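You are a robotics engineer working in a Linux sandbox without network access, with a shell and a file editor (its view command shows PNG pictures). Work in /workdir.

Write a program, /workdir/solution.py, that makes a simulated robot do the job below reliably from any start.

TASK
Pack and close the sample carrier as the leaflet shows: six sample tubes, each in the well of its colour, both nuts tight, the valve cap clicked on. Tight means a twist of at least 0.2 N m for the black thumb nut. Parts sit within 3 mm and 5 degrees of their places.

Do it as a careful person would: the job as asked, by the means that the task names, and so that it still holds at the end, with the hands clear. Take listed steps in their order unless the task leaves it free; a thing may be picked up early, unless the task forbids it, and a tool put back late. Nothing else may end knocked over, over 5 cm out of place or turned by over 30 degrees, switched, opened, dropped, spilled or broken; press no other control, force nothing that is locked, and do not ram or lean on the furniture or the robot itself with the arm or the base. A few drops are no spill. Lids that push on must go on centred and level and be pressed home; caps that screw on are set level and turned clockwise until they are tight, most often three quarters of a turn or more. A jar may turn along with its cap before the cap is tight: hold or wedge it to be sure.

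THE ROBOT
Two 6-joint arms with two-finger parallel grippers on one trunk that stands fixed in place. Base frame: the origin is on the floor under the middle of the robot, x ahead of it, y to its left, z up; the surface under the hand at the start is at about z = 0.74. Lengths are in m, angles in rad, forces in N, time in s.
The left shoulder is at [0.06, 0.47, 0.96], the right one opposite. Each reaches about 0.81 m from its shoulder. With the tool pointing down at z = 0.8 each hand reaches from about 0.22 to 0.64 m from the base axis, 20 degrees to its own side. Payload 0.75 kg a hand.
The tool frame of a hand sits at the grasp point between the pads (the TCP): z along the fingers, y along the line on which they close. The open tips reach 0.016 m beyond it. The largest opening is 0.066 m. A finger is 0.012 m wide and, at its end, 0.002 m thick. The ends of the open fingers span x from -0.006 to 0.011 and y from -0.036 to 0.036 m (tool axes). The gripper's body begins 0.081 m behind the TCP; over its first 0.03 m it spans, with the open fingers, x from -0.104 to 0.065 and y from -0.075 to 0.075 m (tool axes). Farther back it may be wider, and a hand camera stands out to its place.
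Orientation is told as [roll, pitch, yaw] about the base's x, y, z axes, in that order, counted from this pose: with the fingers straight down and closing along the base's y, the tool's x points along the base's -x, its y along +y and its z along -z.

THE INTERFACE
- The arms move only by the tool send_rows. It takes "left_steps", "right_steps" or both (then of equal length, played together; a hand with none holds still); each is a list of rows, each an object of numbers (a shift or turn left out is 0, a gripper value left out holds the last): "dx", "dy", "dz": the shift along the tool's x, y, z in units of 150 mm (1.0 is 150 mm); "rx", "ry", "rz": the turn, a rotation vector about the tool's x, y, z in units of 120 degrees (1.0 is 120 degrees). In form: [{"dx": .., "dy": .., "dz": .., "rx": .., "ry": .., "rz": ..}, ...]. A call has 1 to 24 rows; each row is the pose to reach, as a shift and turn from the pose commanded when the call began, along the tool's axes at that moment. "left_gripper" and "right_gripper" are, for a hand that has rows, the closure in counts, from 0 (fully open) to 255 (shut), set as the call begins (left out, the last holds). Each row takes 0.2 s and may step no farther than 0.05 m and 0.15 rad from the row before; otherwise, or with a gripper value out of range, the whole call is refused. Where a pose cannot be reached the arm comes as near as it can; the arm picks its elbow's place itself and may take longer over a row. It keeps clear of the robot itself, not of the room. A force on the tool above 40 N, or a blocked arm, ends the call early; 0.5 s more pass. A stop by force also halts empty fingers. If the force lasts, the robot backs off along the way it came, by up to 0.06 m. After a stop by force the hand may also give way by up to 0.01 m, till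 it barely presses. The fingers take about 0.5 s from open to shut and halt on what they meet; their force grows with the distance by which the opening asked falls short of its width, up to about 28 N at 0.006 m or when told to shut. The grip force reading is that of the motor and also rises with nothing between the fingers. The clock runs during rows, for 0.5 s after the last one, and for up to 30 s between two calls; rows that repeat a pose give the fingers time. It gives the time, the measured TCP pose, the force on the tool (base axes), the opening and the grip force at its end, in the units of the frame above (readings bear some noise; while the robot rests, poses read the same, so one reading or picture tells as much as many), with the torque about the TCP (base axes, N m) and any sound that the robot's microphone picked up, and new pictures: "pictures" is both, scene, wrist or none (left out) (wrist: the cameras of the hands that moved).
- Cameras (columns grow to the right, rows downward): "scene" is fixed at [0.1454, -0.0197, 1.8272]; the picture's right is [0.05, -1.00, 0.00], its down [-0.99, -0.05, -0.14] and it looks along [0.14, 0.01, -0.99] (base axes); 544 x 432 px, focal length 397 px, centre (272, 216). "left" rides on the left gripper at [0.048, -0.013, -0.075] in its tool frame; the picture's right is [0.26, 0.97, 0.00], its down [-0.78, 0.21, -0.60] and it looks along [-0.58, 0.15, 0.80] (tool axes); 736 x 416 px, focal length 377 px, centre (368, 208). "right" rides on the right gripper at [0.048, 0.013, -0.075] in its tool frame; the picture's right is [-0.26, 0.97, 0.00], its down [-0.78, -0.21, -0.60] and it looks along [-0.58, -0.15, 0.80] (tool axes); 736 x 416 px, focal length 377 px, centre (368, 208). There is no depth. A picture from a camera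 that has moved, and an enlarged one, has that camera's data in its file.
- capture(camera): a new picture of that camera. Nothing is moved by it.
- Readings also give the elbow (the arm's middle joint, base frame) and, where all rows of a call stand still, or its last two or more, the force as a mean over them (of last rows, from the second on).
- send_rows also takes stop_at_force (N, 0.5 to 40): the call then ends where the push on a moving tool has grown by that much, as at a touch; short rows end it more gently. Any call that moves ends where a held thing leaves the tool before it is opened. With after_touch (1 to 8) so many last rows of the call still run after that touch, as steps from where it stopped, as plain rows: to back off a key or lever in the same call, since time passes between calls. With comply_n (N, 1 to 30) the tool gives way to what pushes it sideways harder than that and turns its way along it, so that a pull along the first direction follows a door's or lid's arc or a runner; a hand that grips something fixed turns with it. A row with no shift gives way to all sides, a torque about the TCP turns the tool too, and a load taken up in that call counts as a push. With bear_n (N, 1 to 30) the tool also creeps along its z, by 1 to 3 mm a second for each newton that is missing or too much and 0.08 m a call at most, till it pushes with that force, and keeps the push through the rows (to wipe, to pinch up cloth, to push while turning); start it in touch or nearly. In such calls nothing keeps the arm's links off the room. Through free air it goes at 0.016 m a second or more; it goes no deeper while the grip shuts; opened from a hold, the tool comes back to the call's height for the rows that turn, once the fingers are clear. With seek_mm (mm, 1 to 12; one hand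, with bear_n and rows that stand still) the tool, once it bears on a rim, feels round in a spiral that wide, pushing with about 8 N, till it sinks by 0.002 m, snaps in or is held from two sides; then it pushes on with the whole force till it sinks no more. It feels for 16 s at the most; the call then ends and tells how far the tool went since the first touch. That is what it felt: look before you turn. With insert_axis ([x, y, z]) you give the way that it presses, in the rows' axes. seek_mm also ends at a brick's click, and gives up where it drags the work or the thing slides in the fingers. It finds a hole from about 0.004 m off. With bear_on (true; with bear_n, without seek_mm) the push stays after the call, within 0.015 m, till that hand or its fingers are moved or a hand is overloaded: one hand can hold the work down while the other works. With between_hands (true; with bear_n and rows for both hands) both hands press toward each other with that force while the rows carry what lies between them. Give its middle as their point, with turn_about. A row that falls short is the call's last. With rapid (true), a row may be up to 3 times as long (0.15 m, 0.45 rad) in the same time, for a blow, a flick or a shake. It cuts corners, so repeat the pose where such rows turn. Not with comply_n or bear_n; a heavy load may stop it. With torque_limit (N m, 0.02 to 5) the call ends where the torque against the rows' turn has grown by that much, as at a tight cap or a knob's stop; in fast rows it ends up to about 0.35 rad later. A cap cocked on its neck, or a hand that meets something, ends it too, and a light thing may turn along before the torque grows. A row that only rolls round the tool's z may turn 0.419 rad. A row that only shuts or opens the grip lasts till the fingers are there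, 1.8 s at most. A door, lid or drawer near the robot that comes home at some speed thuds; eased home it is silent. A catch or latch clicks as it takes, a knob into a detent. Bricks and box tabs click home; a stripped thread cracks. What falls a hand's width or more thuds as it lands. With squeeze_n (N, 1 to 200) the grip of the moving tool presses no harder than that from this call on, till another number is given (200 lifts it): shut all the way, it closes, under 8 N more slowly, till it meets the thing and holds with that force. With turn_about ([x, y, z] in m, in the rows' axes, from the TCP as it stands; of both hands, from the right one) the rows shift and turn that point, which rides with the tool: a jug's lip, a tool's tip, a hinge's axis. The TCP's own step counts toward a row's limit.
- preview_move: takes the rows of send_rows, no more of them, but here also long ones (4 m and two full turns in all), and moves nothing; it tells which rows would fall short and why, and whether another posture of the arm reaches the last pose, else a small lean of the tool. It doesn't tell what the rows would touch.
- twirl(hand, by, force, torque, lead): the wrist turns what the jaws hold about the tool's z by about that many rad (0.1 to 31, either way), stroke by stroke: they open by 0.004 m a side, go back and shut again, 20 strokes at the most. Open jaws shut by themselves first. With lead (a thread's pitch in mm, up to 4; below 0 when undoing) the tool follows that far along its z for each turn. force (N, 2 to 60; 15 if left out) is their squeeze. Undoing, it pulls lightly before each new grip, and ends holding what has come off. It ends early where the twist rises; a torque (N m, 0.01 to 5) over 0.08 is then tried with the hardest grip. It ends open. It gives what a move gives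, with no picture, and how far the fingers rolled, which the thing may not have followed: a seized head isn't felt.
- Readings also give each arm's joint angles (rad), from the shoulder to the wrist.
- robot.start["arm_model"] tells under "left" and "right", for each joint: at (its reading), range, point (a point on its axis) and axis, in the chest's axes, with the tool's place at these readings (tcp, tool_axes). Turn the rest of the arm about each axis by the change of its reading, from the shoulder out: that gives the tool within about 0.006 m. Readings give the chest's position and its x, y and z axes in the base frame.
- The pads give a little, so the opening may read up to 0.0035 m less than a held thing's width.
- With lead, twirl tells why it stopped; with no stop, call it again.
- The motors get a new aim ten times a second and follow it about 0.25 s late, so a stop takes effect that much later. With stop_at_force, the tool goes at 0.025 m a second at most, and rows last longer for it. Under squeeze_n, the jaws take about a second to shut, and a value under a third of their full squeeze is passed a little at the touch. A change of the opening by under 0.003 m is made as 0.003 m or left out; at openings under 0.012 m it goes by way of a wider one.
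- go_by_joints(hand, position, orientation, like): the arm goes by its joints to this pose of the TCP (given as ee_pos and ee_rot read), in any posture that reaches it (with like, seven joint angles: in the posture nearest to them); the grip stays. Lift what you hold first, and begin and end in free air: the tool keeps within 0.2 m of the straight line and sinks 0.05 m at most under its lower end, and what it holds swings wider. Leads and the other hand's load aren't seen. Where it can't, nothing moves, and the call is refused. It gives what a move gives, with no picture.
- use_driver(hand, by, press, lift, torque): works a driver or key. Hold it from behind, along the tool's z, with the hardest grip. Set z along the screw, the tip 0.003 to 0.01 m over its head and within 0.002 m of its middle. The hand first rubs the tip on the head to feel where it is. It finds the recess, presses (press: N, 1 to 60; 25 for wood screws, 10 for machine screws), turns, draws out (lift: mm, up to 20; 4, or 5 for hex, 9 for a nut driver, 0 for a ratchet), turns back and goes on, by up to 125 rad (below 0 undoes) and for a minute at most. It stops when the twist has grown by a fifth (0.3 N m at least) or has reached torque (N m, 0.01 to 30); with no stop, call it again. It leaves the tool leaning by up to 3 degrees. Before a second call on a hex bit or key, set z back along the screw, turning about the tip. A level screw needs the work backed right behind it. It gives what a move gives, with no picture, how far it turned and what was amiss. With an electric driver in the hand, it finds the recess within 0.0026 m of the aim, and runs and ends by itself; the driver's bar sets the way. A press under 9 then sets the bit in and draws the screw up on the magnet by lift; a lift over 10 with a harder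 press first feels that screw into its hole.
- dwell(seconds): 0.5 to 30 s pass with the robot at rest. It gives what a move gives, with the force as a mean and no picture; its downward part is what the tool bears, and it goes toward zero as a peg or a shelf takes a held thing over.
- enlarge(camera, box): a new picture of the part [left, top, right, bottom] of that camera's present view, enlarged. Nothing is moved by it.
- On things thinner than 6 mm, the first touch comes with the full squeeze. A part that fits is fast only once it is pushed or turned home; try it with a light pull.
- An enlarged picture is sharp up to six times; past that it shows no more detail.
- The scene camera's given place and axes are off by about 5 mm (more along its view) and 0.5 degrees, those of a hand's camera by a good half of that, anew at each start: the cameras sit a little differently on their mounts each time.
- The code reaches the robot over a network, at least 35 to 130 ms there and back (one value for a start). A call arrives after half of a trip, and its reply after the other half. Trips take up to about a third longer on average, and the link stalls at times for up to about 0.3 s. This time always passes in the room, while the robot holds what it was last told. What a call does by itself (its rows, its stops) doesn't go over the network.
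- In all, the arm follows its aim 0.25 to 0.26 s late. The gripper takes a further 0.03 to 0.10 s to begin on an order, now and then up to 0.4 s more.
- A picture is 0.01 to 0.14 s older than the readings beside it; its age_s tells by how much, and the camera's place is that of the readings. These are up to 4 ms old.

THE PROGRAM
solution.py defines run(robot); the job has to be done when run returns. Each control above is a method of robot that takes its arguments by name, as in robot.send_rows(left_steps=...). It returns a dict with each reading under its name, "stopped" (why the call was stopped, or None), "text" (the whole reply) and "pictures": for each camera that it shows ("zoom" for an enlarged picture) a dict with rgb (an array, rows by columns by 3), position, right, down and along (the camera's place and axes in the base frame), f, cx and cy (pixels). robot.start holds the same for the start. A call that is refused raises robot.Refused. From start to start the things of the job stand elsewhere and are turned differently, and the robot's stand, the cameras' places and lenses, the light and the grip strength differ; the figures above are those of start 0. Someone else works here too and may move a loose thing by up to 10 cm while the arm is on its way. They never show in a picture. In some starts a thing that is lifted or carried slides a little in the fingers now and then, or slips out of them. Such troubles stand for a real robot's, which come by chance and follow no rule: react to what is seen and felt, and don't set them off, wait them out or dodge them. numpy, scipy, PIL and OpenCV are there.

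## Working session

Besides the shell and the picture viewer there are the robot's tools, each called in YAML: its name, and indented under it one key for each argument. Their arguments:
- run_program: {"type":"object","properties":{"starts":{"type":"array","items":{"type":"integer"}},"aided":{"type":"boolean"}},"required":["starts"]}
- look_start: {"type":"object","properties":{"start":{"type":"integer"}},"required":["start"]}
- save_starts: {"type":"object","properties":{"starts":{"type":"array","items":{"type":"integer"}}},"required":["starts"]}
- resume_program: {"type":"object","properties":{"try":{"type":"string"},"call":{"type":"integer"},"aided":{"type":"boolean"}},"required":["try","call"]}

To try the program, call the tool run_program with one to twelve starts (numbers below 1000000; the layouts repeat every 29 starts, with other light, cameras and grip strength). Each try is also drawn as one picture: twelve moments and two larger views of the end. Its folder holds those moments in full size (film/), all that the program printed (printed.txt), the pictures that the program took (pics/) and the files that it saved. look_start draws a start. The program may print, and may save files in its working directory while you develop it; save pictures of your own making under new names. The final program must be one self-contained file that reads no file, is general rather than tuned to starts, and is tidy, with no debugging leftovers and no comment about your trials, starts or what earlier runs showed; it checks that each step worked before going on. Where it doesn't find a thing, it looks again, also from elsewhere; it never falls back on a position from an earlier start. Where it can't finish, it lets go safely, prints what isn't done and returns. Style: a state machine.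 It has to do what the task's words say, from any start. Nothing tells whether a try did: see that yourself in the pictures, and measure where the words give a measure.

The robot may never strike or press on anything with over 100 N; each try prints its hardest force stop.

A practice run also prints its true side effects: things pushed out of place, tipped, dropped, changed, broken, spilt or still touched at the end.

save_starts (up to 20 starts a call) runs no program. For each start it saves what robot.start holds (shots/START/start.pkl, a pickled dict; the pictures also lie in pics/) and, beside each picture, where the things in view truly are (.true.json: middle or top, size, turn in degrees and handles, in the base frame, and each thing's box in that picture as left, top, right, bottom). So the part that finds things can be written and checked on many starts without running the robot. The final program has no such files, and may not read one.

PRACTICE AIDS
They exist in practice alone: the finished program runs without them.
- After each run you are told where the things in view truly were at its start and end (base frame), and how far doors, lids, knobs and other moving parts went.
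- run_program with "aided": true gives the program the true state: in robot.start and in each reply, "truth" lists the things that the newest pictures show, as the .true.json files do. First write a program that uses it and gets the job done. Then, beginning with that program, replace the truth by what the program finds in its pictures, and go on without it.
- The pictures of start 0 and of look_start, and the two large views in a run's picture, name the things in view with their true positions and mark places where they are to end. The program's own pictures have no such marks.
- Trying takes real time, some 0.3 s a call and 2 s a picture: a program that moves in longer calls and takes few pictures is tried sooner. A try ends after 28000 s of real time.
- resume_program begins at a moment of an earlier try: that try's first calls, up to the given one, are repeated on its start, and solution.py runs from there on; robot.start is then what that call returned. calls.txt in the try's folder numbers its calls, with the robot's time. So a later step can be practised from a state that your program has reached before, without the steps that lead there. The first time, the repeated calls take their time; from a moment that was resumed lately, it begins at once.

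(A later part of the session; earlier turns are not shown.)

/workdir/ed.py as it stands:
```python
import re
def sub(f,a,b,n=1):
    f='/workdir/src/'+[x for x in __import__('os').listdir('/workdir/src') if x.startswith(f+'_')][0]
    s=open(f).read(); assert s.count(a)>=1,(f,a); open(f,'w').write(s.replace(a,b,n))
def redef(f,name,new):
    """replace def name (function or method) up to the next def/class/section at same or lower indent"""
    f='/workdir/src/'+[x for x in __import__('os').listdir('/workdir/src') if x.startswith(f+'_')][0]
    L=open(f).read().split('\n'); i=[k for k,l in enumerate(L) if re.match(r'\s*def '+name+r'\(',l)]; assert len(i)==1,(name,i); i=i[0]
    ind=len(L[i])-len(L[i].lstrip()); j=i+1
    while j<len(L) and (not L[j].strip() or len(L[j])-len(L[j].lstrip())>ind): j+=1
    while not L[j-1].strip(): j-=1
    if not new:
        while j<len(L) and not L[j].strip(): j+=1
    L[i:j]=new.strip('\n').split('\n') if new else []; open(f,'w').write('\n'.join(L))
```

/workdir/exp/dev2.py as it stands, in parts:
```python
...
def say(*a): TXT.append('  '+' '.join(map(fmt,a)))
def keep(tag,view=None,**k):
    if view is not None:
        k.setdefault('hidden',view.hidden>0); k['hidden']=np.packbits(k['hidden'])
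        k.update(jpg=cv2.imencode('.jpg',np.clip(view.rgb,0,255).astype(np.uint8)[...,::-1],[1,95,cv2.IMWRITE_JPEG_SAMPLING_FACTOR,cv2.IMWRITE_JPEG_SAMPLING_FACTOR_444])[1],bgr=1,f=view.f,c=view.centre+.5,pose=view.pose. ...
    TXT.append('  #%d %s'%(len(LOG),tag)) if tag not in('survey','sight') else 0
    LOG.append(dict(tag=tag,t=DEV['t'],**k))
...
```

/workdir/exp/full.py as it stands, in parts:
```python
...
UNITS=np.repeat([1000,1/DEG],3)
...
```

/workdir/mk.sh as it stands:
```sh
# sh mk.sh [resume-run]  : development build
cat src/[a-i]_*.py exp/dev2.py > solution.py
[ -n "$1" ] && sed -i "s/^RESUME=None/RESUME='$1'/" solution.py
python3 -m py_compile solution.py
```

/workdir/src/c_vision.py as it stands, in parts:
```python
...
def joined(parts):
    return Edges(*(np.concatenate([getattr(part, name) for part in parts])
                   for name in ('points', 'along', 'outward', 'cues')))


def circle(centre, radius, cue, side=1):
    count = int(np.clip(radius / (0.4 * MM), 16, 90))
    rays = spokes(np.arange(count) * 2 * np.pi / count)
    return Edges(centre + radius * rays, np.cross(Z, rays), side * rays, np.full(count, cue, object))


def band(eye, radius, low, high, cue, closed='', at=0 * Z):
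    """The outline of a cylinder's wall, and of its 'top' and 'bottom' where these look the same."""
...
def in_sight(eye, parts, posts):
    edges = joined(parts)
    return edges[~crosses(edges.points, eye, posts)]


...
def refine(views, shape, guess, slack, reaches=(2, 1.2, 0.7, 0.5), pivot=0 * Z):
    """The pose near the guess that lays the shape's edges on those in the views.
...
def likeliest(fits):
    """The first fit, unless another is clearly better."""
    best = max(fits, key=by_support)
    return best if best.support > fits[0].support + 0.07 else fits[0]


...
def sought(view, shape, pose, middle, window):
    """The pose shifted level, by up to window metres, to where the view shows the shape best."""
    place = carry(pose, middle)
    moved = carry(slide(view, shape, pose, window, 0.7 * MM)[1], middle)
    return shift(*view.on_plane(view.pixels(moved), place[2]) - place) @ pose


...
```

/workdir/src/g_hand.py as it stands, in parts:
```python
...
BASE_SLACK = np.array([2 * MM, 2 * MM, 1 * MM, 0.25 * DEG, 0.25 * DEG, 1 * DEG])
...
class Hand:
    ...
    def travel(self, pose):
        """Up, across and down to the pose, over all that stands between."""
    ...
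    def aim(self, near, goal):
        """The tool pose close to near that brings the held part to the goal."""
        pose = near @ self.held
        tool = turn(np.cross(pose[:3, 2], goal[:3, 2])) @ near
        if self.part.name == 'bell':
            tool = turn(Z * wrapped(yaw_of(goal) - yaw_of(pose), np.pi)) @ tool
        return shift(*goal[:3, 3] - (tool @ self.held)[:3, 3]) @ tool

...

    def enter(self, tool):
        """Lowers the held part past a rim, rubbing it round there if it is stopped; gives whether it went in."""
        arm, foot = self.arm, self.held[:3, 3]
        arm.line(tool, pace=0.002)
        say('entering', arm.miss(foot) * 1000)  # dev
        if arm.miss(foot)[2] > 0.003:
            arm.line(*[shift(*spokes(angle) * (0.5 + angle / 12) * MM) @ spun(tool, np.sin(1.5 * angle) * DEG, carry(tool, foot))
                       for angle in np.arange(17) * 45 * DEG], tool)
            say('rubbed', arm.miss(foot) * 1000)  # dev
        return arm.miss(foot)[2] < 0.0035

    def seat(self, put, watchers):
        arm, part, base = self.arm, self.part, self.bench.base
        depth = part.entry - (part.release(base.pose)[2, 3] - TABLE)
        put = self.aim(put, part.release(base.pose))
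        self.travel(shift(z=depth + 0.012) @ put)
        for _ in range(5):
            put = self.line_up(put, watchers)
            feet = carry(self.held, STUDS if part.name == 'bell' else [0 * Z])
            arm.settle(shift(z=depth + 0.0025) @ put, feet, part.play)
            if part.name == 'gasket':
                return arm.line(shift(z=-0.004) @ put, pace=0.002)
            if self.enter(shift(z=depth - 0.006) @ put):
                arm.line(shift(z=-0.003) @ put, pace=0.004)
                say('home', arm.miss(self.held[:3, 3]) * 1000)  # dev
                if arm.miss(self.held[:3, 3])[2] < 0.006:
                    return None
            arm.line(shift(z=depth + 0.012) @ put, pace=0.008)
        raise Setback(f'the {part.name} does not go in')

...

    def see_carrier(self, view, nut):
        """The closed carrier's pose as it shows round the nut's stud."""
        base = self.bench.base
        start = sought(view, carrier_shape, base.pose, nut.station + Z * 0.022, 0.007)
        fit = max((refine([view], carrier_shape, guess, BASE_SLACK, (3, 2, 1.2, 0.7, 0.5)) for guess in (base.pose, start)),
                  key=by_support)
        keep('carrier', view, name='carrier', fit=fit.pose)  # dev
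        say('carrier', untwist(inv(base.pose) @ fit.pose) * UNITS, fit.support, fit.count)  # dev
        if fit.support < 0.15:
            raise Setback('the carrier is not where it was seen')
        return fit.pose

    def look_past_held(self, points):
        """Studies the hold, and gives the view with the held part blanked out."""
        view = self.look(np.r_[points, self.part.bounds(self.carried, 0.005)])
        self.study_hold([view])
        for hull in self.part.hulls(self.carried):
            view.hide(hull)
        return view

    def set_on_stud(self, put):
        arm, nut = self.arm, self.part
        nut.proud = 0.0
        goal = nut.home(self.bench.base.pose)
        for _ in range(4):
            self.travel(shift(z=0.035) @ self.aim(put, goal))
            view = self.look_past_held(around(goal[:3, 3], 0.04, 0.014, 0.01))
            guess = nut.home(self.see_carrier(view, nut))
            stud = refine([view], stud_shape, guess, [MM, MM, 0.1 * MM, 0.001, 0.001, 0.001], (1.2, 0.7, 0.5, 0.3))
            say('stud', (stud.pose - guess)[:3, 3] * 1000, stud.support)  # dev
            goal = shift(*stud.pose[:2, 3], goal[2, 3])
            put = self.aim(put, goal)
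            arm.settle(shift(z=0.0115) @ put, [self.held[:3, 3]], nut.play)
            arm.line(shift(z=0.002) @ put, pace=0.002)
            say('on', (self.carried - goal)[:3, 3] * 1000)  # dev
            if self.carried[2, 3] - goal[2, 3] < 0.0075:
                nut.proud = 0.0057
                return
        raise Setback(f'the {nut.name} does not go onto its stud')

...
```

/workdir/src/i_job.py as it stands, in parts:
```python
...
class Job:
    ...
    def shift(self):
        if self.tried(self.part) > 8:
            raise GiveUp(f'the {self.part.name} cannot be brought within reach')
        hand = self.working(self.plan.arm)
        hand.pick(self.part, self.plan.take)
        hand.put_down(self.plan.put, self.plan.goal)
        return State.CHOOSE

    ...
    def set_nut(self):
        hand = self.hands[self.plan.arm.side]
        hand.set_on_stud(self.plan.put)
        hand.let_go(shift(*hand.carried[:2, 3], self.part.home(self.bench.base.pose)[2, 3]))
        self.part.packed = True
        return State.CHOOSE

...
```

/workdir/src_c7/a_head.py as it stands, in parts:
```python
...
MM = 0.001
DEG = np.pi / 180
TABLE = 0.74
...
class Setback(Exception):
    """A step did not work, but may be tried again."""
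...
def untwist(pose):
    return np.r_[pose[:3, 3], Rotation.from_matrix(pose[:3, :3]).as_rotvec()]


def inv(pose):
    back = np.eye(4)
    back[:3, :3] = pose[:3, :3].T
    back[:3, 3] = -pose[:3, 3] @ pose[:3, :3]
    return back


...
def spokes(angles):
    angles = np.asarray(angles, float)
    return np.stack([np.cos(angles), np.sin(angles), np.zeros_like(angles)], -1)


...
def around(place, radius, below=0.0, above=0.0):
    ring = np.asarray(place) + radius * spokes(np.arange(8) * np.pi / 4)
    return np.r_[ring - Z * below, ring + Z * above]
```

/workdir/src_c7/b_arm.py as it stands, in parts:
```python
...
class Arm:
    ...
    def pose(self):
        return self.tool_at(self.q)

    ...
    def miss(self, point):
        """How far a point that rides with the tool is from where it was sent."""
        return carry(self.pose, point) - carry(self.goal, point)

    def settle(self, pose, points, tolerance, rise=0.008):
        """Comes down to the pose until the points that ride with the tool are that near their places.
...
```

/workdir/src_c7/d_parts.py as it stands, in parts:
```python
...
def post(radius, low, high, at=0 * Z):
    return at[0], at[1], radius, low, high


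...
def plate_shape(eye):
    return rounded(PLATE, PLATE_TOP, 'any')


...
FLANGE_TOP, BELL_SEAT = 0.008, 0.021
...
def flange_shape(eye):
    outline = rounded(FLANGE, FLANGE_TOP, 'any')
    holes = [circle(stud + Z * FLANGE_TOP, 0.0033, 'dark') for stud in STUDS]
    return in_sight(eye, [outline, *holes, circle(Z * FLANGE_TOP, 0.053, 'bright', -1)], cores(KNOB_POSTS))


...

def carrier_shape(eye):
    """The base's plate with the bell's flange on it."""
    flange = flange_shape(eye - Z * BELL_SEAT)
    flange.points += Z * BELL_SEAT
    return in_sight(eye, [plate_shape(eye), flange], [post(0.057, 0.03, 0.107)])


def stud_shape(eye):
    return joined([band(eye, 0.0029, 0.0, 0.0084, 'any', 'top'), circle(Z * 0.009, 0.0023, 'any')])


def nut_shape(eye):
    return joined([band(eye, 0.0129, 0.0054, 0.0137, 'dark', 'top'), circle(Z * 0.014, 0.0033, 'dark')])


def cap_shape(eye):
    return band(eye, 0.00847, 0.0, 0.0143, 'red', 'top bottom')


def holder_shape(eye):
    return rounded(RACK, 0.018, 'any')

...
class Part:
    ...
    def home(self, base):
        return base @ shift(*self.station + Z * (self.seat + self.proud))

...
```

```bash
cd /workdir; grep -l "thud\|heard" runs/03*/trace.txt | head -30; grep -h "heard" runs/03*/trace.txt | sort | uniq -c | sort -rn | head; grep -n -B14 -A6 -i "leaves\|left the\|lost" runs/034_start235/trace.txt | cut -c1-170 | head -70; grep -h "^  on " runs/03[0-4]*/trace.txt | awk '{print $NF}' | tr -d ']' | sort -n | tr '\n' ' '
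```

```text
runs/030_start147/trace.txt
runs/030_start153/trace.txt
runs/031_start174/trace.txt
runs/031_start175/trace.txt
runs/031_start179/trace.txt
runs/031_start181/trace.txt
runs/031_start186/trace.txt
runs/031_start193/trace.txt
runs/031_start194/trace.txt
runs/032_start203/trace.txt
runs/032_start208/trace.txt
runs/032_start212/trace.txt
runs/032_start215/trace.txt
runs/032_start217/trace.txt
runs/032_start220/trace.txt
runs/032_start222/trace.txt
runs/032_start223/trace.txt
runs/032_start229/trace.txt
runs/032_start231/trace.txt
runs/033_start218/trace.txt
runs/034_start233/trace.txt
runs/034_start234/trace.txt
runs/034_start236/trace.txt
runs/034_start238/trace.txt
runs/034_start239/trace.txt
runs/034_start240/trace.txt
runs/034_start242/trace.txt
runs/034_start243/trace.txt
runs/034_start245/trace.txt
runs/034_start247/trace.txt
     29   heard: snap
      3   heard: thud
      2   heard: crash
      1   heard: thud, thud
      1   heard: crash, thud
275-  strokes ('left', array([ 5., 60.]))
276-  #188 nut
277-  nut first nut [-0.2 -0.  -0.6] 0.94
278-CHOOSE first nut t=942 call=541 cpu=48
279-  strokes ('left', array([ 5., 60.]))
280-  plan (True, 'left', 20, np.float64(1.2))
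281-PICK second nut t=942 call=541 cpu=50
282-  #191 locate
283-  locate [ 0.3  0.5 -0.4] 0.97 60
284-  #192 locate
285-  locate [-0.1  0.1 -0.2] 0.95 60
286-  gap 23.90 [-1.4 -0.1 -1.   0.   0.2 -0.3]
287-SET_NUT second nut t=961 call=554 cpu=50
288-  FT [-4.   1.4  1.6] [ 1. -5.  1.] [-0.4 -0.5  1.2] [-2. -1.  1.] 25.80 0.10
289:Setback in SET_NUT: stopped in row 1 (left hand): the held thing left the tool; the commanded pose is now the measured one
290-RECOVER second nut t=962 call=555 cpu=50
291-SURVEY second nut t=970 call=559 cpu=50
292-  survey {} secondnut:570,294 valvecap:344,90 base:466,192 holder:530,-57 purple:511,-123 gasketrest:340,461
293-CHOOSE second nut t=1006 call=595 cpu=53
294-  strokes ('left', array([ 5., 60.]))
295-  plan (True, 'left', 10, np.float64(1.8))
        0.4 0.4 0.5 0.5 0.5 0.5 0.5 0.5 0.6 0.6 0.6 0.6 0.7 0.7 0.8 0.9 0.9 1.2 1.4 1.5 1.6 1.7 1.9 2.1 2.3 2.7 3.7 4.7 4.9 5.1 5.1 5.2 5.2 5.2 5.2 5.3 5.3 5.3 5.4 5.4 5.4 5.4 5.4 5.4 5.4 5.5 5.5 5.5 5.5 5.5 5.5 5.5 5.5 5.5 5.6 5.6 5.6 5.6 5.6 5.6 5.6 5.6 5.6 5.6 5.6 5.6 5.7 5.7 5.7 5.7 5.7 5.8 5.8 5.8 5.8 5.8 5.8 5.9 5.9 5.9 5.9 6.1 7.4 7.5 7.6 8.1 8.3 8.5 8.6 8.7 8.9 
```

```bash
cd /workdir; grep -h "Setback" runs/0[23]*/printed.txt | sed 's/^t=[0-9]* //' | cut -c1-150 | sort | uniq -c | sort -rn | head -40; ls runs | wc -l; ls runs | tail -45 | tr '\n' ' '
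```

```text
     16 Setback in CHOOSE: the gasket was not found
     14 Setback in RECOVER: go_by_joints was refused: it found no way there; nothing moved
      7 Setback in SHIFT: the red tube is not where it was seen
      4 Setback in TIGHTEN: the carrier is not where it was seen
      4 Setback in SEAT: the base is not where it was seen
      4 Setback in PICK: the white tube is not where it was seen
      4 Setback in CHOOSE: the red tube was not found
      4 Setback in CHOOSE: the desiccant was not found
      4 Setback in CHOOSE: no hand can get at the desiccant
      3 Setback in TIGHTEN: the second nut is not on its stud
      3 Setback in CHECK: the yellow tube is not at its place
      3 Setback in CHECK: the desiccant is not at its place
      2 Setback in TIGHTEN: the nuts do not come tight
      2 Setback in PICK: the yellow tube is not where it was seen
      2 Setback in PICK: the valve cap is not where it was seen
      2 Setback in PICK: the second nut is not where it was seen
      2 Setback in PICK: the keeper is not where it was seen
      2 Setback in PICK: the blue tube is not where it was seen
      2 Setback in CHECK: the red tube is not at its place
      2 Setback in CHECK: the green tube is not at its place
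      2 Setback in CHECK: the blue tube is not at its place
      1 Setback in TOW: the carrier is not where it was seen
      1 Setback in TIGHTEN: the first nut is not on its stud
      1 Setback in TIGHTEN: stopped in row 24 (left hand): the force on the tool passed its limit at 40 N (the readings are from after the stop); the commande
      1 Setback in SHIFT: the keeper is not where it was seen
      1 Setback in SET_NUT: the second nut does not go onto its stud
      1 Setback in SET_NUT: stopped in row 1 (left hand): the held thing left the tool; the commanded pose is now the measured one
      1 Setback in SEAT: the left arm did not get where it was sent
      1 Setback in SEAT: stopped in row 5 (left hand): the held thing left the tool; the commanded pose is now the measured one
      1 Setback in RECOVER: the left arm did not get where it was sent
      1 Setback in RECOVER: stopped in row 1 (left hand): the force on the tool passed its limit at 40 N (the readings are from after the stop); the commanded
      1 Setback in PRESS_GASKET: the gasket is not on its seat
      1 Setback in PICK: the right arm did not get where it was sent
      1 Setback in PICK: the red tube is not where it was seen
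      1 Setback in PICK: the green tube is not where it was seen
      1 Setback in PICK: stopped in row 5 (left hand): the held thing left the tool; the commanded pose is now the measured one
97
029_start136 029_start137 029_start138 029_start139 030_start145 030_start147 030_start152 030_start153 031_start174 031_start175 031_start179 031_start180 031_start181 031_start183 031_start186 031_start188 031_start189 031_start193 031_start194 031_start200 032_start203 032_start208 032_start209 032_start212 032_start215 032_start217 032_start218 032_start220 032_start222 032_start223 032_start229 032_start231 033_start218 034_start233 034_start234 034_start235 034_start236 034_start238 034_start239 034_start240 034_start242 034_start243 034_start245 034_start247 034_start248 
```

```bash
cd /workdir; grep -l "left the tool" runs/*/trace.txt; for f in $(grep -l "left the tool" runs/*/trace.txt); do echo == $f; grep -B8 -A4 "left the tool" $f | cut -c1-150; done; echo; grep -n -B6 -A3 "thud\|crash" runs/03[0-4]*/trace.txt | cut -c1-150 | head -90
```

```text
runs/031_start193/trace.txt
runs/032_start218/trace.txt
runs/033_start218/trace.txt
runs/034_start235/trace.txt
runs/034_start239/trace.txt
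== runs/031_start193/trace.txt
CHOOSE keeper t=707 call=416 cpu=106
  plan State.PICK ('left', 10) 0.73
PICK bell t=707 call=416 cpu=107
  #156 locate
  locate [ 0.5 -0.7  0.4] 0.75 431
  #157 locate
  locate [-0.6  0.5  0.1] 0.60 235
  gap 27.10 [-0.4  0.3 -0.8  0.1  0.3 -0. ]
Setback in PICK: stopped in row 5 (left hand): the held thing left the tool; the commanded pose is now the measured one
RECOVER bell t=733 call=430 cpu=107
SURVEY bell t=743 call=434 cpu=107
  survey {} bell:532,370 firstnut:445,-79 secondnut:344,175 valvecap:590,-13 base:476,86 holder:529,-176 purple:504,-237 gasketrest:363,338
CHOOSE bell t=780 call=470 cpu=110
== runs/032_start218/trace.txt
  carrier [-0.5  1.4  0.8  0.1  0.1  1.2] 0.91 52
  proud -0.55 0.00
  stop stopped in row 10 (left hand): the torque grew by the amount 22.72 24.10
  #212 nut
  nut [-0.6  0.1  0.1] 0.86
  #213 carrier
  carrier [-1.3  0.5 -1.9  0.3  0.2  0.6] 0.79 53
  proud -1.19 0.00
  stop stopped in row 20 (left hand): the held thing left the tool; 59.09 0.00
  #214 nut
  nut [-1.4 -0.7 -0.3] 0.80
  #215 carrier
  carrier [-2.8  2.3 -0.  -0.  -0.   0.2] 0.36 53
--
  carrier [-0.6  1.8  0.7  0.1  0.1  1.2] 0.92 52
  proud -0.50 0.00
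  stop stopped in row 8 (left hand): the torque grew by the amount  16.08 24.10
  #260 nut
  nut [-4.1  0.1  0.4] 0.83
  #261 carrier
  carrier [-1.6  0.6 -1.6  0.3  0.2  1. ] 0.80 54
  proud -0.95 0.00
  stop stopped in row 19 (left hand): the held thing left the tool; 57.07 0.00
  #262 nut
  nut [ 0.  -0.8 -0.5] 0.78
  #263 carrier
  carrier [-1.4  3.1  0.7  0.   0.1  2.1] 0.91 54
  proud -0.63 0.00
  stop stopped in row 8 (left hand): the torque grew by the amount  15.22 24.10
  #264 nut
  nut [-2.9 -0.4  0.3] 0.83
  #265 carrier
  carrier [-2.2  2.7 -1.6  0.3  0.2  1.5] 0.79 53
  proud -0.95 0.00
  stop stopped in row 19 (left hand): the held thing left the tool; 56.64 0.00
  bout [(np.float64(0.2655819782141), True), (np.float64(0.9886052567379124), False)]
  #266 nut
  nut [-1.1 -0.7 -0.2] 0.78
  #267 carrier
--
  carrier [-2.   4.1  0.1 -0.1  0.   3.2] 0.59 58
  proud 2.72 0.00
  stop stopped in row 8 (left hand): the torque grew by the amount  15.76 24.10
  #276 nut
  nut [-0.1  0.   0.3] 0.84
  #277 carrier
  carrier [-2.1 -2.1  0.3  0.1 -0.   2.8] 0.27 62
  proud -11.64 0.00
  stop stopped in row 18 (left hand): the held thing left the tool; 51.94 0.00
  #278 nut
  nut [-0.5 -0.4 -0.2] 0.78
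  #279 carrier
  carrier [-5.   3.7  0.6  0.   0.1  0.6] 0.37 57
--
  carrier [-0.2 -0.6  0.8  0.2  0.1  0.2] 0.94 53
  proud -0.68 0.00
  stop stopped in row 7 (left hand): the torque grew by the amount  12.54 24.10
  #304 nut
  nut [ 0.7 -0.5  0. ] 0.84
  #305 carrier
  carrier [ 0.2  2.3  2.7 -0.4 -0.4 -0.2] 0.74 53
  proud 0.53 0.00
  stop stopped in row 18 (left hand): the held thing left the tool; 54.42 0.00
  bout [(np.float64(0.21894688367374204), True), (np.float64(0.9498803650182532), False)]
  #306 nut
  nut [-0.5 -0.9 -0.1] 0.79
  #307 carrier
--
  carrier [-1.3  2.4  0.8  0.1  0.1  1.3] 0.95 50
  proud -0.74 0.00
  stop stopped in row 7 (left hand): the torque grew by the amount  9.60 24.10
  #312 nut
  nut [-0.3 -0.1  0.1] 0.83
  #313 carrier
  carrier [-2.3  1.2 -1.7  0.3  0.2  0.9] 0.78 52
  proud -0.93 0.00
  stop stopped in row 19 (left hand): the held thing left the tool; 57.43 0.00
  bout [(np.float64(0.16746456670827348), True), (np.float64(1.0023485936125462), False)]
  #314 nut
  nut [ 0.  -0.3 -0.2] 0.80
  #315 carrier
  carrier [-1.7  4.8  0.8  0.   0.1  2.7] 0.95 52
  proud -0.75 0.00
  stop stopped in row 7 (left hand): the torque grew by the amount  11.65 24.10
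  #316 nut
  nut [-5.1 -0.4  0.6] 0.84
  #317 carrier
  carrier [-2.7  3.8 -1.4  0.3  0.2  2.4] 0.78 53
  proud -0.70 0.00
  stop stopped in row 20 (left hand): the held thing left the tool; 59.14 0.00
  #318 nut
  nut [-0.7 -0.7 -0.4] 0.78
  #319 carrier
  carrier [-4.4  3.5 -0.  -0.  -0.   0.7] 0.42 58
  proud 2.06 0.00
  stop stopped in row 6 (left hand): the torque grew by the amount  7.71 24.10
  #320 nut
  nut [-5.3 -0.8  0.1] 0.86
  #321 carrier
  carrier [-2.  -5.   0.1  0.1 -0.   3.8] 0.24 63
  proud -12.18 0.00
  stop stopped in row 20 (left hand): the held thing left the tool; 59.18 0.00
  bout [(np.float64(0.1346047350974402), True), (np.float64(1.032865057500425), False)]
  #322 nut
  nut [ 0.5 -0.2 -0.1] 0.79
  #323 carrier
== runs/033_start218/trace.txt
  #11 nut
  nut second nut [-0.5 -0.3 -0.5] 0.79
  FT [-1.   1.9 -0.3] [ -5.  -9. -21.] [-0.1 -0.3 -0.7] [-3.  0. -1.] 22.40 0.10
  stop stopped in row 9 (left hand): the torque grew by the amount  19.76 24.10
  TRUE [('base', [0.567, 0.335, 0.759], -98.0), (' nut', [0.554, 0.241, 0.776], -122.0), (' nut', [0.58, 0.429, 0.776], 101.0)]
  #12 nut
  nut first nut [-2.9  0.3  0.3] 0.85
  FT [-0.4  0.3  0. ] [6. 3. 3.] [ 1.   0.7 -0.3] [-1. -3. -1.] 17.80 0.00
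  stop stopped in row 20 (left hand): the held thing left the tool; 58.78 0.00
  bout [(np.float64(0.34483454304066186), True), (np.float64(1.0259442826068286), False)]
  TRUE [('base', [0.564, 0.335, 0.759], -97.0), (' nut', [0.554, 0.241, 0.776], -121.0), (' nut', [0.575, 0.429, 0.776], 90.0)]
  #13 nut
  nut second nut [-0.8 -0.6 -0.3] 0.80
--
  #19 nut
  nut second nut [-1.2  0.1 -0.3] 0.81
  FT [-1.9  2.1 -2.6] [  3.   2. -17.] [0.4 0.6 0.6] [-3. -3.  1.] 23.10 0.10
  stop stopped in row 9 (left hand): the torque grew by the amount  17.68 24.10
  TRUE [('base', [0.561, 0.335, 0.759], -97.0), (' nut', [0.55, 0.241, 0.776], -121.0), (' nut', [0.572, 0.429, 0.776], 42.0)]
  #20 nut
  nut first nut [-0.1 -0.   0.2] 0.84
  FT [ 0.  -0.2  0. ] [3. 5. 5.] [ 0.4  0.3 -0.4] [1. 0. 0.] 18.30 0.00
  stop stopped in row 20 (left hand): the held thing left the tool; 58.74 0.00
  bout [(np.float64(0.30854476811653697), True), (np.float64(1.025287317166753), False)]
  TRUE [('base', [0.559, 0.334, 0.759], -95.0), (' nut', [0.55, 0.24, 0.776], -119.0), (' nut', [0.567, 0.429, 0.776], 42.0)]
  #21 nut
  nut second nut [-0.6 -0.9 -0.2] 0.78
  FT [-1.7  0.4 -0.8] [ -2.  -5. -21.] [-0.5 -0.3  0.2] [-1. -1.  0.] 22.60 0.10
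  stop stopped in row 8 (left hand): the torque grew by the amount  16.50 24.10
  TRUE [('base', [0.558, 0.334, 0.759], -95.0), (' nut', [0.55, 0.24, 0.776], -119.0), (' nut', [0.567, 0.429, 0.776], 41.0)]
  #22 nut
  nut first nut [-5.7 -0.2  0.3] 0.85
  FT [ 0.5 -0.4  0.9] [8. 4. 1.] [-0.3 -0.1  0.5] [-3. -1. -1.] 17.80 0.00
  stop stopped in row 20 (left hand): the held thing left the tool; 58.82 0.00
Setback in TIGHTEN: the nuts do not come tight
RECOVER second nut t=1910 call=877 cpu=6
SURVEY second nut t=1922 call=883 cpu=6
  TRUE [('base', [0.555, 0.334, 0.759], -93.0), (' nut', [0.55, 0.239, 0.776], -117.0), (' nut', [0.561, 0.429, 0.776], 43.0)]
--
  #43 nut
  nut second nut [ 0.3 -0.1 -0.3] 0.79
  FT [-1.   1.6  2.1] [  2.  -1. -20.] [0.1 0.6 0.3] [-3.  0. -3.] 22.60 0.20
  stop stopped in row 8 (left hand): the torque grew by the amount  14.92 24.10
  TRUE [('base', [0.555, 0.334, 0.759], -94.0), (' nut', [0.549, 0.239, 0.776], -118.0), (' nut', [0.561, 0.429, 0.776], 42.0)]
  #44 nut
  nut first nut [-0.8 -0.4  0.2] 0.83
  FT [-0.5  0.5  0.9] [4. 7. 1.] [ 0.3  0.4 -0.5] [-5. -2. -6.] 18.50 0.00
  stop stopped in row 18 (left hand): the held thing left the tool; 55.09 0.00
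  bout [(np.float64(0.26048544578824906), True), (np.float64(0.9614642949356025), False)]
  TRUE [('base', [0.553, 0.333, 0.759], -92.0), (' nut', [0.549, 0.238, 0.776], -116.0), (' nut', [0.556, 0.428, 0.776], 43.0)]
  #45 nut
  nut second nut [-1.  -1.  -0.3] 0.81
  FT [-2.8  2.1 -0.2] [ -2.  -2. -11.] [ 0.6  0.2 -0.4] [ 0. -1.  2.] 23.30 0.10
  stop stopped in row 8 (left hand): the torque grew by the amount  15.52 24.10
  TRUE [('base', [0.552, 0.333, 0.759], -93.0), (' nut', [0.548, 0.238, 0.776], -117.0), (' nut', [0.556, 0.428, 0.776], 43.0)]
  #46 nut
  nut first nut [-4.3 -0.5  0.1] 0.84
  FT [ 0.1 -0.7 -0.4] [5. 4. 7.] [ 0.4 -0.5 -0.6] [ 1.  0. -1.] 17.80 0.00
  stop stopped in row 20 (left hand): the held thing left the tool; 58.99 0.00
  TRUE [('base', [0.55, 0.333, 0.759], -91.0), (' nut', [0.548, 0.238, 0.776], -115.0), (' nut', [0.552, 0.428, 0.776], 44.0)]
  #47 nut
  nut second nut [-0.7 -0.5 -0.3] 0.83
  FT [-5.3  2.8 -2.7] [ -7. -13. -18.] [ 0.2  0.  -0.1] [ 1. -4. -1.] 23.40 0.10
  stop stopped in row 8 (left hand): the torque grew by the amount  13.17 24.10
  TRUE [('base', [0.55, 0.333, 0.759], -91.0), (' nut', [0.548, 0.238, 0.776], -115.0), (' nut', [0.552, 0.428, 0.776], 44.0)]
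  #48 nut
  nut first nut [-5.  -0.4  0.2] 0.84
  FT [ 0.1  0.4 -0.8] [ 3.  4. -4.] [0.  0.8 0.2] [ 3. -4.  1.] 17.70 0.10
  stop stopped in row 19 (left hand): the held thing left the tool; 55.84 0.00
  bout [(np.float64(0.2299076228373882), True), (np.float64(0.9745893947818445), False)]
  TRUE [('base', [0.547, 0.332, 0.759], -89.0), (' nut', [0.548, 0.237, 0.776], -113.0), (' nut', [0.546, 0.427, 0.776], 45.0)]
  #49 nut
  nut second nut [-0.3 -0.6 -0.4] 0.78
--
  #51 nut
  nut second nut [-0.8  0.  -0.4] 0.82
  FT [-2.4  2.1 -0.3] [ -2.  -2. -22.] [0.  0.3 0.3] [1. 3. 0.] 23.30 0.00
  stop stopped in row 7 (left hand): the torque grew by the amount  10.11 24.10
  TRUE [('base', [0.545, 0.332, 0.759], -89.0), (' nut', [0.546, 0.237, 0.776], -113.0), (' nut', [0.543, 0.427, 0.776], 45.0)]
  #52 nut
  nut first nut [-3.1 -0.2  0.1] 0.83
  FT [1.8 1.  0.4] [ 2.  1. -8.] [-0.9  0.2  0.3] [-1. -3.  1.] 18.10 0.00
  stop stopped in row 19 (left hand): the held thing left the tool; 55.89 0.00
  bout [(np.float64(0.17639595687710408), True), (np.float64(0.9754102988691393), False)]
  TRUE [('base', [0.542, 0.332, 0.759], -87.0), (' nut', [0.546, 0.237, 0.776], -111.0), (' nut', [0.537, 0.426, 0.776], 46.0)]
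  #53 nut
  nut second nut [-0.5 -0.6 -0.2] 0.79
  FT [ 1.  -0.6 -0.1] [  3.   7. -19.] [-0.4 -0.8  0.2] [ 1. -5.  0.] 22.50 0.00
  stop stopped in row 7 (left hand): the torque grew by the amount  10.70 24.10
  TRUE [('base', [0.542, 0.332, 0.759], -87.0), (' nut', [0.546, 0.237, 0.776], -111.0), (' nut', [0.537, 0.426, 0.776], 46.0)]
  #54 nut
  nut first nut [-5.5 -0.6  0.2] 0.83
  FT [0.  0.7 0.4] [ 6.  5. -1.] [ 0.4 -0.2  0.6] [-1. -1.  0.] 17.30 0.10
  stop stopped in row 19 (left hand): the held thing left the tool; 57.73 0.00
  TRUE [('base', [0.539, 0.331, 0.759], -86.0), (' nut', [0.546, 0.237, 0.776], -110.0), (' nut', [0.532, 0.426, 0.776], 46.0)]
  #55 nut
  nut second nut [-0.3  0.3  0. ] 0.77
  FT [-2.6  1.4  0. ] [  1.  -9. -23.] [-0.4 -0.1  0.5] [ 0.  0. -1.] 23.10 0.10
  stop stopped in row 6 (left hand): the torque grew by the amount  8.05 24.10
  TRUE [('base', [0.539, 0.331, 0.759], -86.0), (' nut', [0.545, 0.237, 0.776], -110.0), (' nut', [0.532, 0.426, 0.776], 45.0)]
  #56 nut
  nut first nut [-5.  -0.4  0.2] 0.84
  FT [0.8 0.2 0.2] [  0.   4. -13.] [-0.6  0.4  0. ] [1. 1. 3.] 17.70 0.10
  stop stopped in row 19 (left hand): the held thing left the tool; 57.47 0.00
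  bout [(np.float64(0.14052054309031803), True), (np.float64(1.003122498316647), False)]
  TRUE [('base', [0.536, 0.331, 0.759], -85.0), (' nut', [0.545, 0.236, 0.776], -109.0), (' nut', [0.528, 0.426, 0.776], 46.0)]
  #57 nut
  nut second nut [-0.8 -0.5 -0.3] 0.80
--
  #59 nut
  nut second nut [ 0.   0.2 -0.6] 0.78
  FT [-4.   2.  -2.7] [ -2. -17. -21.] [-0.3  0.   0. ] [0. 2. 2.] 23.30 0.10
  stop stopped in row 6 (left hand): the torque grew by the amount  6.35 24.10
  TRUE [('base', [0.536, 0.331, 0.759], -84.0), (' nut', [0.545, 0.237, 0.776], -109.0), (' nut', [0.526, 0.426, 0.776], 43.0)]
  #60 nut
  nut first nut [-0.7 -0.5 -0. ] 0.84
  FT [0.8 0.4 0.5] [  2.   3. -10.] [-0.5  0.   0.2] [-2. -2. -2.] 18.00 0.00
  stop stopped in row 19 (left hand): the held thing left the tool; 55.89 0.00
  bout [(np.float64(0.11089463452698523), True), (np.float64(0.9754619327813492), False)]
  TRUE [('base', [0.534, 0.33, 0.759], -83.0), (' nut', [0.545, 0.236, 0.776], -108.0), (' nut', [0.522, 0.425, 0.776], 43.0)]
  #61 nut
  nut second nut [-0.4 -0.6 -0.2] 0.80
  FT [-0.5  0.9 -3.7] [ -2.   3. -16.] [0.9 0.5 1.1] [-2. -3.  0.] 23.10 0.00
  stop stopped in row 6 (left hand): the torque grew by the amount  7.08 24.10
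  TRUE [('base', [0.533, 0.33, 0.759], -83.0), (' nut', [0.545, 0.236, 0.776], -108.0), (' nut', [0.522, 0.425, 0.776], 43.0)]
  #62 nut
  nut first nut [-4.6 -0.9  0. ] 0.84
  FT [0.8 0.  0.3] [5. 6. 4.] [0.1 0.1 0.2] [2. 0. 0.] 17.90 0.00
  stop stopped in row 20 (left hand): the held thing left the tool; 59.36 0.00
Setback in TIGHTEN: the nuts do not come tight
RECOVER second nut t=2460 call=1139 cpu=11
SURVEY second nut t=2472 call=1145 cpu=11
  TRUE [('base', [0.531, 0.33, 0.759], -81.0), (' nut', [0.545, 0.236, 0.776], -106.0), (' nut', [0.516, 0.424, 0.776], 42.0)]
--
  #83 nut
  nut second nut [ 0.3 -0.3 -0.1] 0.77
  FT [-3.1  2.5 -2.5] [ -1.  -7. -14.] [-0.3  0.2  0.8] [3. 1. 6.] 23.60 0.00
  stop stopped in row 6 (left hand): the torque grew by the amount  6.73 24.10
  TRUE [('base', [0.53, 0.33, 0.759], -82.0), (' nut', [0.544, 0.236, 0.776], -107.0), (' nut', [0.516, 0.424, 0.776], 42.0)]
  #84 nut
  nut first nut [ 0.2 -0.3  0.1] 0.86
  FT [0.6 0.3 0.8] [3. 5. 5.] [-0.5  0.7  0.7] [0. 0. 4.] 17.70 0.10
  stop stopped in row 20 (left hand): the held thing left the tool; 58.91 0.00
  bout [(np.float64(0.11753268957690688), True), (np.float64(1.0281046808790473), False)]
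  TRUE [('base', [0.527, 0.328, 0.759], -80.0), (' nut', [0.544, 0.235, 0.776], -105.0), (' nut', [0.51, 0.422, 0.776], 39.0)]
  #85 nut
  nut second nut [-1.1 -0.8 -0.5] 0.81
== runs/034_start235/trace.txt
PICK second nut t=942 call=541 cpu=50
  #191 locate
  locate [ 0.3  0.5 -0.4] 0.97 60
  #192 locate
  locate [-0.1  0.1 -0.2] 0.95 60
  gap 23.90 [-1.4 -0.1 -1.   0.   0.2 -0.3]
SET_NUT second nut t=961 call=554 cpu=50
  FT [-4.   1.4  1.6] [ 1. -5.  1.] [-0.4 -0.5  1.2] [-2. -1.  1.] 25.80 0.10
Setback in SET_NUT: stopped in row 1 (left hand): the held thing left the tool; the commanded pose is now the measured one
RECOVER second nut t=962 call=555 cpu=50
SURVEY second nut t=970 call=559 cpu=50
  survey {} secondnut:570,294 valvecap:344,90 base:466,192 holder:530,-57 purple:511,-123 gasketrest:340,461
CHOOSE second nut t=1006 call=595 cpu=53
== runs/034_start239/trace.txt
PICK gasket t=149 call=95 cpu=13
  #46 locate
  locate [-0.3 -0.3  0.7] 0.90 148
  #47 locate
  locate [ 0.2  0.1 -0.3] 0.80 84
  gap 6.80 [-1.7 -1.3 -0.5 -0.2  0.  -0.1]
SEAT gasket t=171 call=107 cpu=13
  FT [-1.9  1.5  0.9] [-5. -5.  3.] [0.2 0.6 0.7] [-11.   6.  -3.] 0.00 0.10
Setback in SEAT: stopped in row 5 (left hand): the held thing left the tool; the commanded pose is now the measured one
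RECOVER gasket t=173 call=108 cpu=13
SURVEY gasket t=183 call=112 cpu=13
  survey {} gasket:278,343 red:265,143 yellow:567,-258 green:580,-101 blue:552,14 white:322,-166 orange:584,149 desiccant:313,47 keeper:328,-75 bell:5
CHOOSE gasket t=219 call=148 cpu=17

runs/031_start179/trace.txt-74-  #77 locate
runs/031_start179/trace.txt-75-  locate [-0.1 -0.2  0.2] 0.84 114
runs/031_start179/trace.txt-76-  gap 21.60 [ 0.6 -1.7 -0.2 -0.2 -0.  -0.1]
runs/031_start179/trace.txt-77-  #78 hold
runs/031_start179/trace.txt-78-  hold [-0.8  1.2  0.   1.   0.8  0. ] 0.78 0.78 87
runs/031_start179/trace.txt-79-  put down [-0.8 -0.1 -2.2]
runs/031_start179/trace.txt:80:  heard: crash
runs/031_start179/trace.txt-81-CHOOSE yellow tube t=302 call=194 cpu=18
runs/031_start179/trace.txt-82-  plan State.PICK ('left', 30) 1.03
runs/031_start179/trace.txt-83-PICK yellow tube t=302 call=194 cpu=19
--
runs/031_start179/trace.txt-98-  locate [-0.7  0.1  0.7] 0.83 82
runs/031_start179/trace.txt-99-  settle 0 0.87
runs/031_start179/trace.txt-100-  gap 21.30 [-0.2  0.4 -0.7  0.2 -0.1  0.4]
runs/031_start179/trace.txt-101-  #136 hold
runs/031_start179/trace.txt-102-  hold [-0.2 -0.7  0.1 -0.7 -1.  -0. ] 0.79 0.80 83
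runs/031_start179/trace.txt-103-  put down [1.7 2.6 0.8]
runs/031_start179/trace.txt:104:  heard: thud
runs/031_start179/trace.txt-105-CHOOSE green tube t=473 call=330 cpu=33
runs/031_start179/trace.txt-106-  plan State.PICK ('left', 20) 0.74
runs/031_start179/trace.txt-107-PICK green tube t=473 call=330 cpu=33
--
runs/031_start179/trace.txt-122-  locate [0.1 0.  0.2] 0.87 114
runs/031_start179/trace.txt-123-  settle 0 0.98
runs/031_start179/trace.txt-124-  gap 21.30 [-0.8 -1.6 -2.  -0.2  0.2 -0.1]
runs/031_start179/trace.txt-125-  #194 hold
runs/031_start179/trace.txt-126-  hold [0.2 1.3 1.6 1.  0.5 0. ] 0.81 0.78 82
runs/031_start179/trace.txt-127-  put down [-0.8 -1.1 -0.6]
runs/031_start179/trace.txt:128:  heard: thud
runs/031_start179/trace.txt-129-CHOOSE blue tube t=675 call=467 cpu=109
runs/031_start179/trace.txt-130-  plan State.PICK ('left', 20) 0.88
runs/031_start179/trace.txt-131-PICK blue tube t=675 call=467 cpu=109
--
runs/031_start179/trace.txt-146-  locate [-0.1 -0.1  0.7] 0.82 97
runs/031_start179/trace.txt-147-  settle 0 0.39
runs/031_start179/trace.txt-148-  gap 21.30 [-0.2 -0.4 -1.2 -0.1  0.2  0.2]
runs/031_start179/trace.txt-149-  #252 hold
runs/031_start179/trace.txt-150-  hold [ 0.1  0.3  0.1  0.1 -0.4  0. ] 0.79 0.80 89
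runs/031_start179/trace.txt-151-  put down [-1.6 -1.3 -2.2]
runs/031_start179/trace.txt:152:  heard: crash
runs/031_start179/trace.txt-153-CHOOSE red tube t=846 call=603 cpu=126
runs/031_start179/trace.txt-154-  plan State.PICK ('left', 30) 1.35
runs/031_start179/trace.txt-155-PICK red tube t=846 call=603 cpu=126
--
runs/031_start194/trace.txt-74-  locate [-0.1  0.3  0.4] 0.82 114
runs/031_start194/trace.txt-75-  settle 2 0.83
runs/031_start194/trace.txt-76-  gap 21.60 [-0.4 -0.9  0.1  0.1 -0.  -0.1]
runs/031_start194/trace.txt-77-  #93 hold
runs/031_start194/trace.txt-78-  hold [-0.3 -0.   0.1  0.2  0.1 -0. ] 0.82 0.82 87
runs/031_start194/trace.txt-79-  put down [-0.3  1.1  0.4]
runs/031_start194/trace.txt:80:  heard: thud, thud
runs/031_start194/trace.txt-81-CHOOSE blue tube t=355 call=228 cpu=27
runs/031_start194/trace.txt-82-  plan State.PICK ('left', 30) 1.14
runs/031_start194/trace.txt-83-PICK blue tube t=355 call=228 cpu=27
--
runs/031_start194/trace.txt-98-  #150 locate
runs/031_start194/trace.txt-99-  locate [-0.1 -0.4  0.1] 0.81 114
runs/031_start194/trace.txt-100-  gap 21.50 [ 0.1 -0.1  1.   0.2 -0.  -0.1]
runs/031_start194/trace.txt-101-  #151 hold
runs/031_start194/trace.txt-102-  hold [-0.2 -0.4  0.4 -0.4  0.2 -0. ] 0.88 0.87 90
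runs/031_start194/trace.txt-103-  put down [-2.2  2.3  0.4]
runs/031_start194/trace.txt:104:  heard: thud
runs/031_start194/trace.txt-105-CHOOSE white tube t=537 call=363 cpu=109
runs/031_start194/trace.txt-106-  plan State.PICK ('left', 20) 0.99
runs/031_start194/trace.txt-107-PICK white tube t=537 call=363 cpu=109
--
runs/031_start194/trace.txt-134-  locate [0.9 0.1 1.1] 0.98 114
runs/031_start194/trace.txt-135-  settle 2 1.75
runs/031_start194/trace.txt-136-  gap 21.60 [-1.7 -0.2 -4.1 -0.3  0.4  0.2]
runs/031_start194/trace.txt-137-  #262 hold
runs/031_start194/trace.txt-138-  hold [-0.6 -0.8 -0.9 -0.3 -0.5  0. ] 0.97 0.99 87
runs/031_start194/trace.txt-139-  put down [ 0.5 -0.2  0.8]
runs/031_start194/trace.txt:140:  heard: crash, thud
runs/031_start194/trace.txt-141-CHOOSE yellow tube t=919 call=615 cpu=149
runs/031_start194/trace.txt-142-  plan State.PICK ('left', 30) 1.19
runs/031_start194/trace.txt-143-PICK yellow tube t=919 call=615 cpu=149
```

```bash
cd /workdir; rm -rf src_c8; cp -r src src_c8; cat > /tmp/e1.py <<'EOF'
import sys; sys.path.insert(0,'/workdir')
from ed import *
redef('d','carrier_shape','''
def stud_shape(eye):
    return joined([band(eye, 0.0029, 0.0, 0.0084, 'any', 'top'), circle(Z * 0.009, 0.0023, 'any')])


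def carrier_shape(foot):
    """The base's plate with the bell's flange on it, and the stud that comes out of it at foot."""
    def shape(eye):
        flange, stud = flange_shape(eye - Z * BELL_SEAT), stud_shape(eye - foot)
        flange.points += Z * BELL_SEAT
        stud.points += foot
        return in_sight(eye, [plate_shape(eye), flange, stud], [post(0.057, 0.03, 0.107)])
    return shape
''')
s=open('/workdir/src/d_parts.py').read()
old='''def stud_shape(eye):
    return joined([band(eye, 0.0029, 0.0, 0.0084, 'any', 'top'), circle(Z * 0.009, 0.0023, 'any')])


def nut_shape'''
assert old in s
open('/workdir/src/d_parts.py','w').write(s.replace(old,'def nut_shape'))
redef('g','see_carrier','''
    def see_stud(self, view, nut):
        """The nut's pose at the foot of its stud, as the view shows the carrier round that."""
        base, foot = self.bench.base.pose, nut.station + Z * nut.seat
        shape, slack = carrier_shape(foot), BASE_SLACK * [1, 1, 1, 1, 1, 2]
        found = sought(view, shape, base, foot, 0.009)
        starts = [base, found] + [shift(*3 * MM * ray) @ found for ray in spokes(np.arange(6) * 60 * DEG)]
        fit = likeliest([refine([view], shape, start, slack, (3, 2, 1.2, 0.7, 0.5), foot) for start in starts])
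        keep('carrier', view, name='carrier', fit=fit.pose, foot=foot)  # dev
        say('carrier', untwist(inv(base) @ fit.pose) * UNITS, fit.support, fit.count)  # dev
        if fit.support < 0.15:
            raise Setback('the carrier is not where it was seen')
        stud = refine([view], stud_shape, fit.pose @ shift(*foot), [MM, MM, 0.1 * MM, 0.001, 0.001, 0.001], (1.2, 0.7, 0.5, 0.3))
        say('stud', (stud.pose - fit.pose @ shift(*foot))[:3, 3] * 1000, stud.support)  # dev
        return shift(*stud.pose[:2, 3], TABLE + nut.seat)
''')
redef('g','set_on_stud','''
    def set_on_stud(self, put):
        arm, nut = self.arm, self.part
        nut.proud = 0.0
        goal = nut.home(self.bench.base.pose)
        for _ in range(4):
            self.travel(shift(z=0.035) @ self.aim(put, goal))
            goal = self.see_stud(self.look_past_held(around(goal[:3, 3], 0.04, 0.014, 0.01)), nut)
            put = self.aim(put, goal)
            arm.settle(shift(z=0.0115) @ put, [self.held[:3, 3]], nut.play)
            if self.enter(shift(z=0.002) @ put, 0.0048):
                nut.proud = 0.0057
                return
        raise Setback(f'the {nut.name} does not go onto its stud')
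''')
sub('g','def enter(self, tool):\n        """Lowers the held part past a rim, rubbing it round there if it is stopped; gives whether it went in."""',
 'def enter(self, tool, short=0.003):\n        """Lowers the held part past a rim, rubbing it round there if it stays that far short; gives whether it went in."""')
sub('g','if arm.miss(foot)[2] > 0.003:','if arm.miss(foot)[2] > short:')
sub('g','return arm.miss(foot)[2] < 0.0035','return arm.miss(foot)[2] < short + 0.5 * MM')
EOF
python3 /tmp/e1.py; sh mk.sh; cat exp/show.py | head -50; grep -h -B6 -A3 "^  on .*\(7\.[456]\|6\.1\|3\.7\)\]" runs/03[0-4]*/trace.txt | grep "^  on\|^[A-Z]\|stud\|hold" | cut -c1-100 | head -30
```

```text
# usage: show.py run[,run] filter [cols] [max]; filter is a python expr on e,i,tag,name
from full import *
from PIL import Image
class E(dict):
    def __missing__(e,k):
        if k!='v': raise KeyError(k)
        rgb=cv2.imdecode(e['jpg'],1); rgb=rgb[...,::-1] if e.get('bgr') else rgb; v=View(dict(rgb=rgb,f=e['f'],cx=e['c'][0],cy=e['c'][1]),e['pose'].copy())
        v.hidden=np.unpackbits(e['hidden'])[:v.hidden.size].reshape(v.hidden.shape).astype(np.float32); e['v']=v; return v
def load(run):
    run=glob.glob(f'/workdir/runs/*{run}')[-1] if '_' not in run else '/workdir/runs/'+run
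    return [E(e,i=i,run=run[-3:]) for i,e in enumerate(pickle.load(open(run+'/log.pkl','rb')))]
def draw(v,sets):
    im=np.clip(v.rgb,0,255).astype(np.uint8).copy()
    for uv,c in sets:
        for u in uv:
            if np.isfinite(u).all() and abs(u).max()<5000: cv2.circle(im,(int(round(u[0]*16)),int(round(u[1]*16))),18,c,-1,cv2.LINE_AA,4)
    return im
def sheet(ims,n,f='/workdir/v/a.png',W=1800):
    h=max(i.shape[0] for i in ims);w=max(i.shape[1] for i in ims); M=np.zeros((h*((len(ims)+n-1)//n),w*n,3),np.uint8)
    for k,i in enumerate(ims): M[k//n*h:k//n*h+i.shape[0],k%n*w:k%n*w+i.shape[1]]=i
    if M.shape[1]>W: M=cv2.resize(M,None,fx=W/M.shape[1],fy=W/M.shape[1],interpolation=cv2.INTER_AREA)
    Image.fromarray(M).save(f)
P={p.name:p.shape for p in all_parts()}; P.update(carrier=carrier_shape,knob=knob_shape)
def over(e,fit=None):
    v=e['v']; sets=[]; fit=e.get('fit') if fit is None else fit
    if fit is not None and P[e['name']]:
        sh=P[e['name']]; sets=[(traced(v,sh,fit)[1],(0,255,255))]
    im=draw(v,sets)
    cs,_=cv2.findContours(np.uint8(v.hidden>0),cv2.RETR_LIST,cv2.CHAIN_APPROX_SIMPLE); cv2.drawContours(im,cs,-1,(255,0,255),1)
    cv2.putText(im,f"{e['run']} #{e['i']} {e['tag']} {e.get('name','')}",(5,20),0,.7,(255,0,0),2); return im
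if __name__=='__main__':
    ims=[]
    for run in sys.argv[1].split(','):
        L=load(run)
        for i,e in enumerate(L):
            tag=e['tag']; name=e.get('name',''); n=len(L); r=e['run']
            if 'jpg' in e and len(ims)<40 and eval(sys.argv[2]): ims.append(over(e))
    print(len(ims)); c=int(sys.argv[3]) if len(sys.argv)>3 else 3; sheet(ims[:int(sys.argv[4]) if len(sys.argv)>4 else 12],c,W=min(1800,520*c))
  #154 hold
  hold [ 0.8  0.4  0.6  1.4  0.3 -0. ] 0.80 39
  stud [ 0.   0.3 -0. ] 0.37
  on [ 0.5 -0.7  7.6]
  #156 hold
  hold [-0.5 -0.1 -0.2 -0.7  2.1  0. ] 0.85 38
  #163 hold
  hold [ 0.   0.  -0.2 -0.2 -0.3  0. ] 0.83 38
  stud [ 0.3 -0.3  0. ] 0.55
  on [-0.2 -0.1  7.5]
  #165 hold
  hold [-0.6 -0.4 -0.  -0.5  0.7  0. ] 0.81 38
  stud [-0.3 -0.3  0. ] 0.42
  on [ 0.3 -0.2  7.4]
CHOOSE first nut t=698 call=448 cpu=40
RUN_DOWN first nut t=698 call=448 cpu=40
  #217 hold
  hold [ 0.6  1.2 -0.9  0.8 -0.7 -0. ] 0.42 38
  stud [ 0.1 -1.1 -0. ] 0.71
  on [-1.1 -1.4  3.7]
CHOOSE second nut t=1048 call=620 cpu=55
TIGHTEN second nut t=1048 call=620 cpu=55
  #188 hold
  hold [ 0.1 -0.2 -0.4  1.  -0.9  0. ] 0.93 39
  stud [-0.1 -0.1  0. ] 0.76
  on [-0.3 -0.5  6.1]
CHOOSE second nut t=1048 call=610 cpu=34
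TIGHTEN second nut t=1048 call=610 cpu=34
```

```bash
cd /workdir; cat > /tmp/e2.py <<'EOF'
import sys; sys.path.insert(0,'/workdir')
from ed import *
sub('g','def enter(self, tool, short=0.003):\n        """Lowers the held part past a rim, rubbing it round there if it stays that far short; gives whether it went in."""',
 'def enter(self, tool, short):\n        """Lowers the held part past a rim, rubbing it round there if it stays that far short; gives how far short it ends."""')
sub('g','return arm.miss(foot)[2] < short + 0.5 * MM','return arm.miss(foot)[2]')
sub('g','if self.enter(shift(z=depth - 0.006) @ put):','if self.enter(shift(z=depth - 0.006) @ put, 0.003) < 0.0035:')
sub('g','if self.enter(shift(z=0.002) @ put, 0.0048):','if self.enter(shift(z=0.002) @ put, 0.0045) < 0.0057:')
EOF
python3 /tmp/e2.py; sh mk.sh; cat exp/full.py | head -40; sed -i 's/P.update(carrier=carrier_shape,knob=knob_shape)/P.update(carrier=carrier_shape(STUDS[0]+Z*.029),knob=knob_shape)/' exp/show.py; cd exp; python3 show.py 034_start235,034_start236,034_start240 "tag=='hold' and 'nut' in name or (tag=='nut' and r=='235' and i in (214,217))" 3 9
```

```text
import sys,pickle,time,json; sys.path.insert(0,'/workdir/exp')
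import glob
exec(''.join(open(f).read() for f in sorted(glob.glob('/workdir/src/[a-i]_*.py'))))
np.set_printoptions(precision=1,suppress=True,linewidth=200)
cv2.setNumThreads(1)
UNITS=np.repeat([1000,1/DEG],3)
def say(*a): pass
def keep(*a,**k): pass
class FA(Arm):
    def __init__(s,side): s.side=side; s.sign=1 if side=='left' else -1; s.shoulder=np.array([.06,.47*s.sign,.96]); s.errors=np.zeros(18)
def fakejob():
    j=Job.__new__(Job); j.arms={s:FA(s) for s in('left','right')}; j.bench=Bench(); j.hands={s:Hand(a,None,j.bench) for s,a in j.arms.items()}
    j.left,j.right=j.hands.values(); j.calibrated=True; j.tight=False; j.part=j.plan=None; j.strokes={}; j.tally=Counter(); return j
NAMES={'carrier base':'base','gasket ring':'gasket','desiccant cartridge':'desiccant','keeper disc':'keeper','carrier bell':'bell','sample holder':'holder'}
6
```

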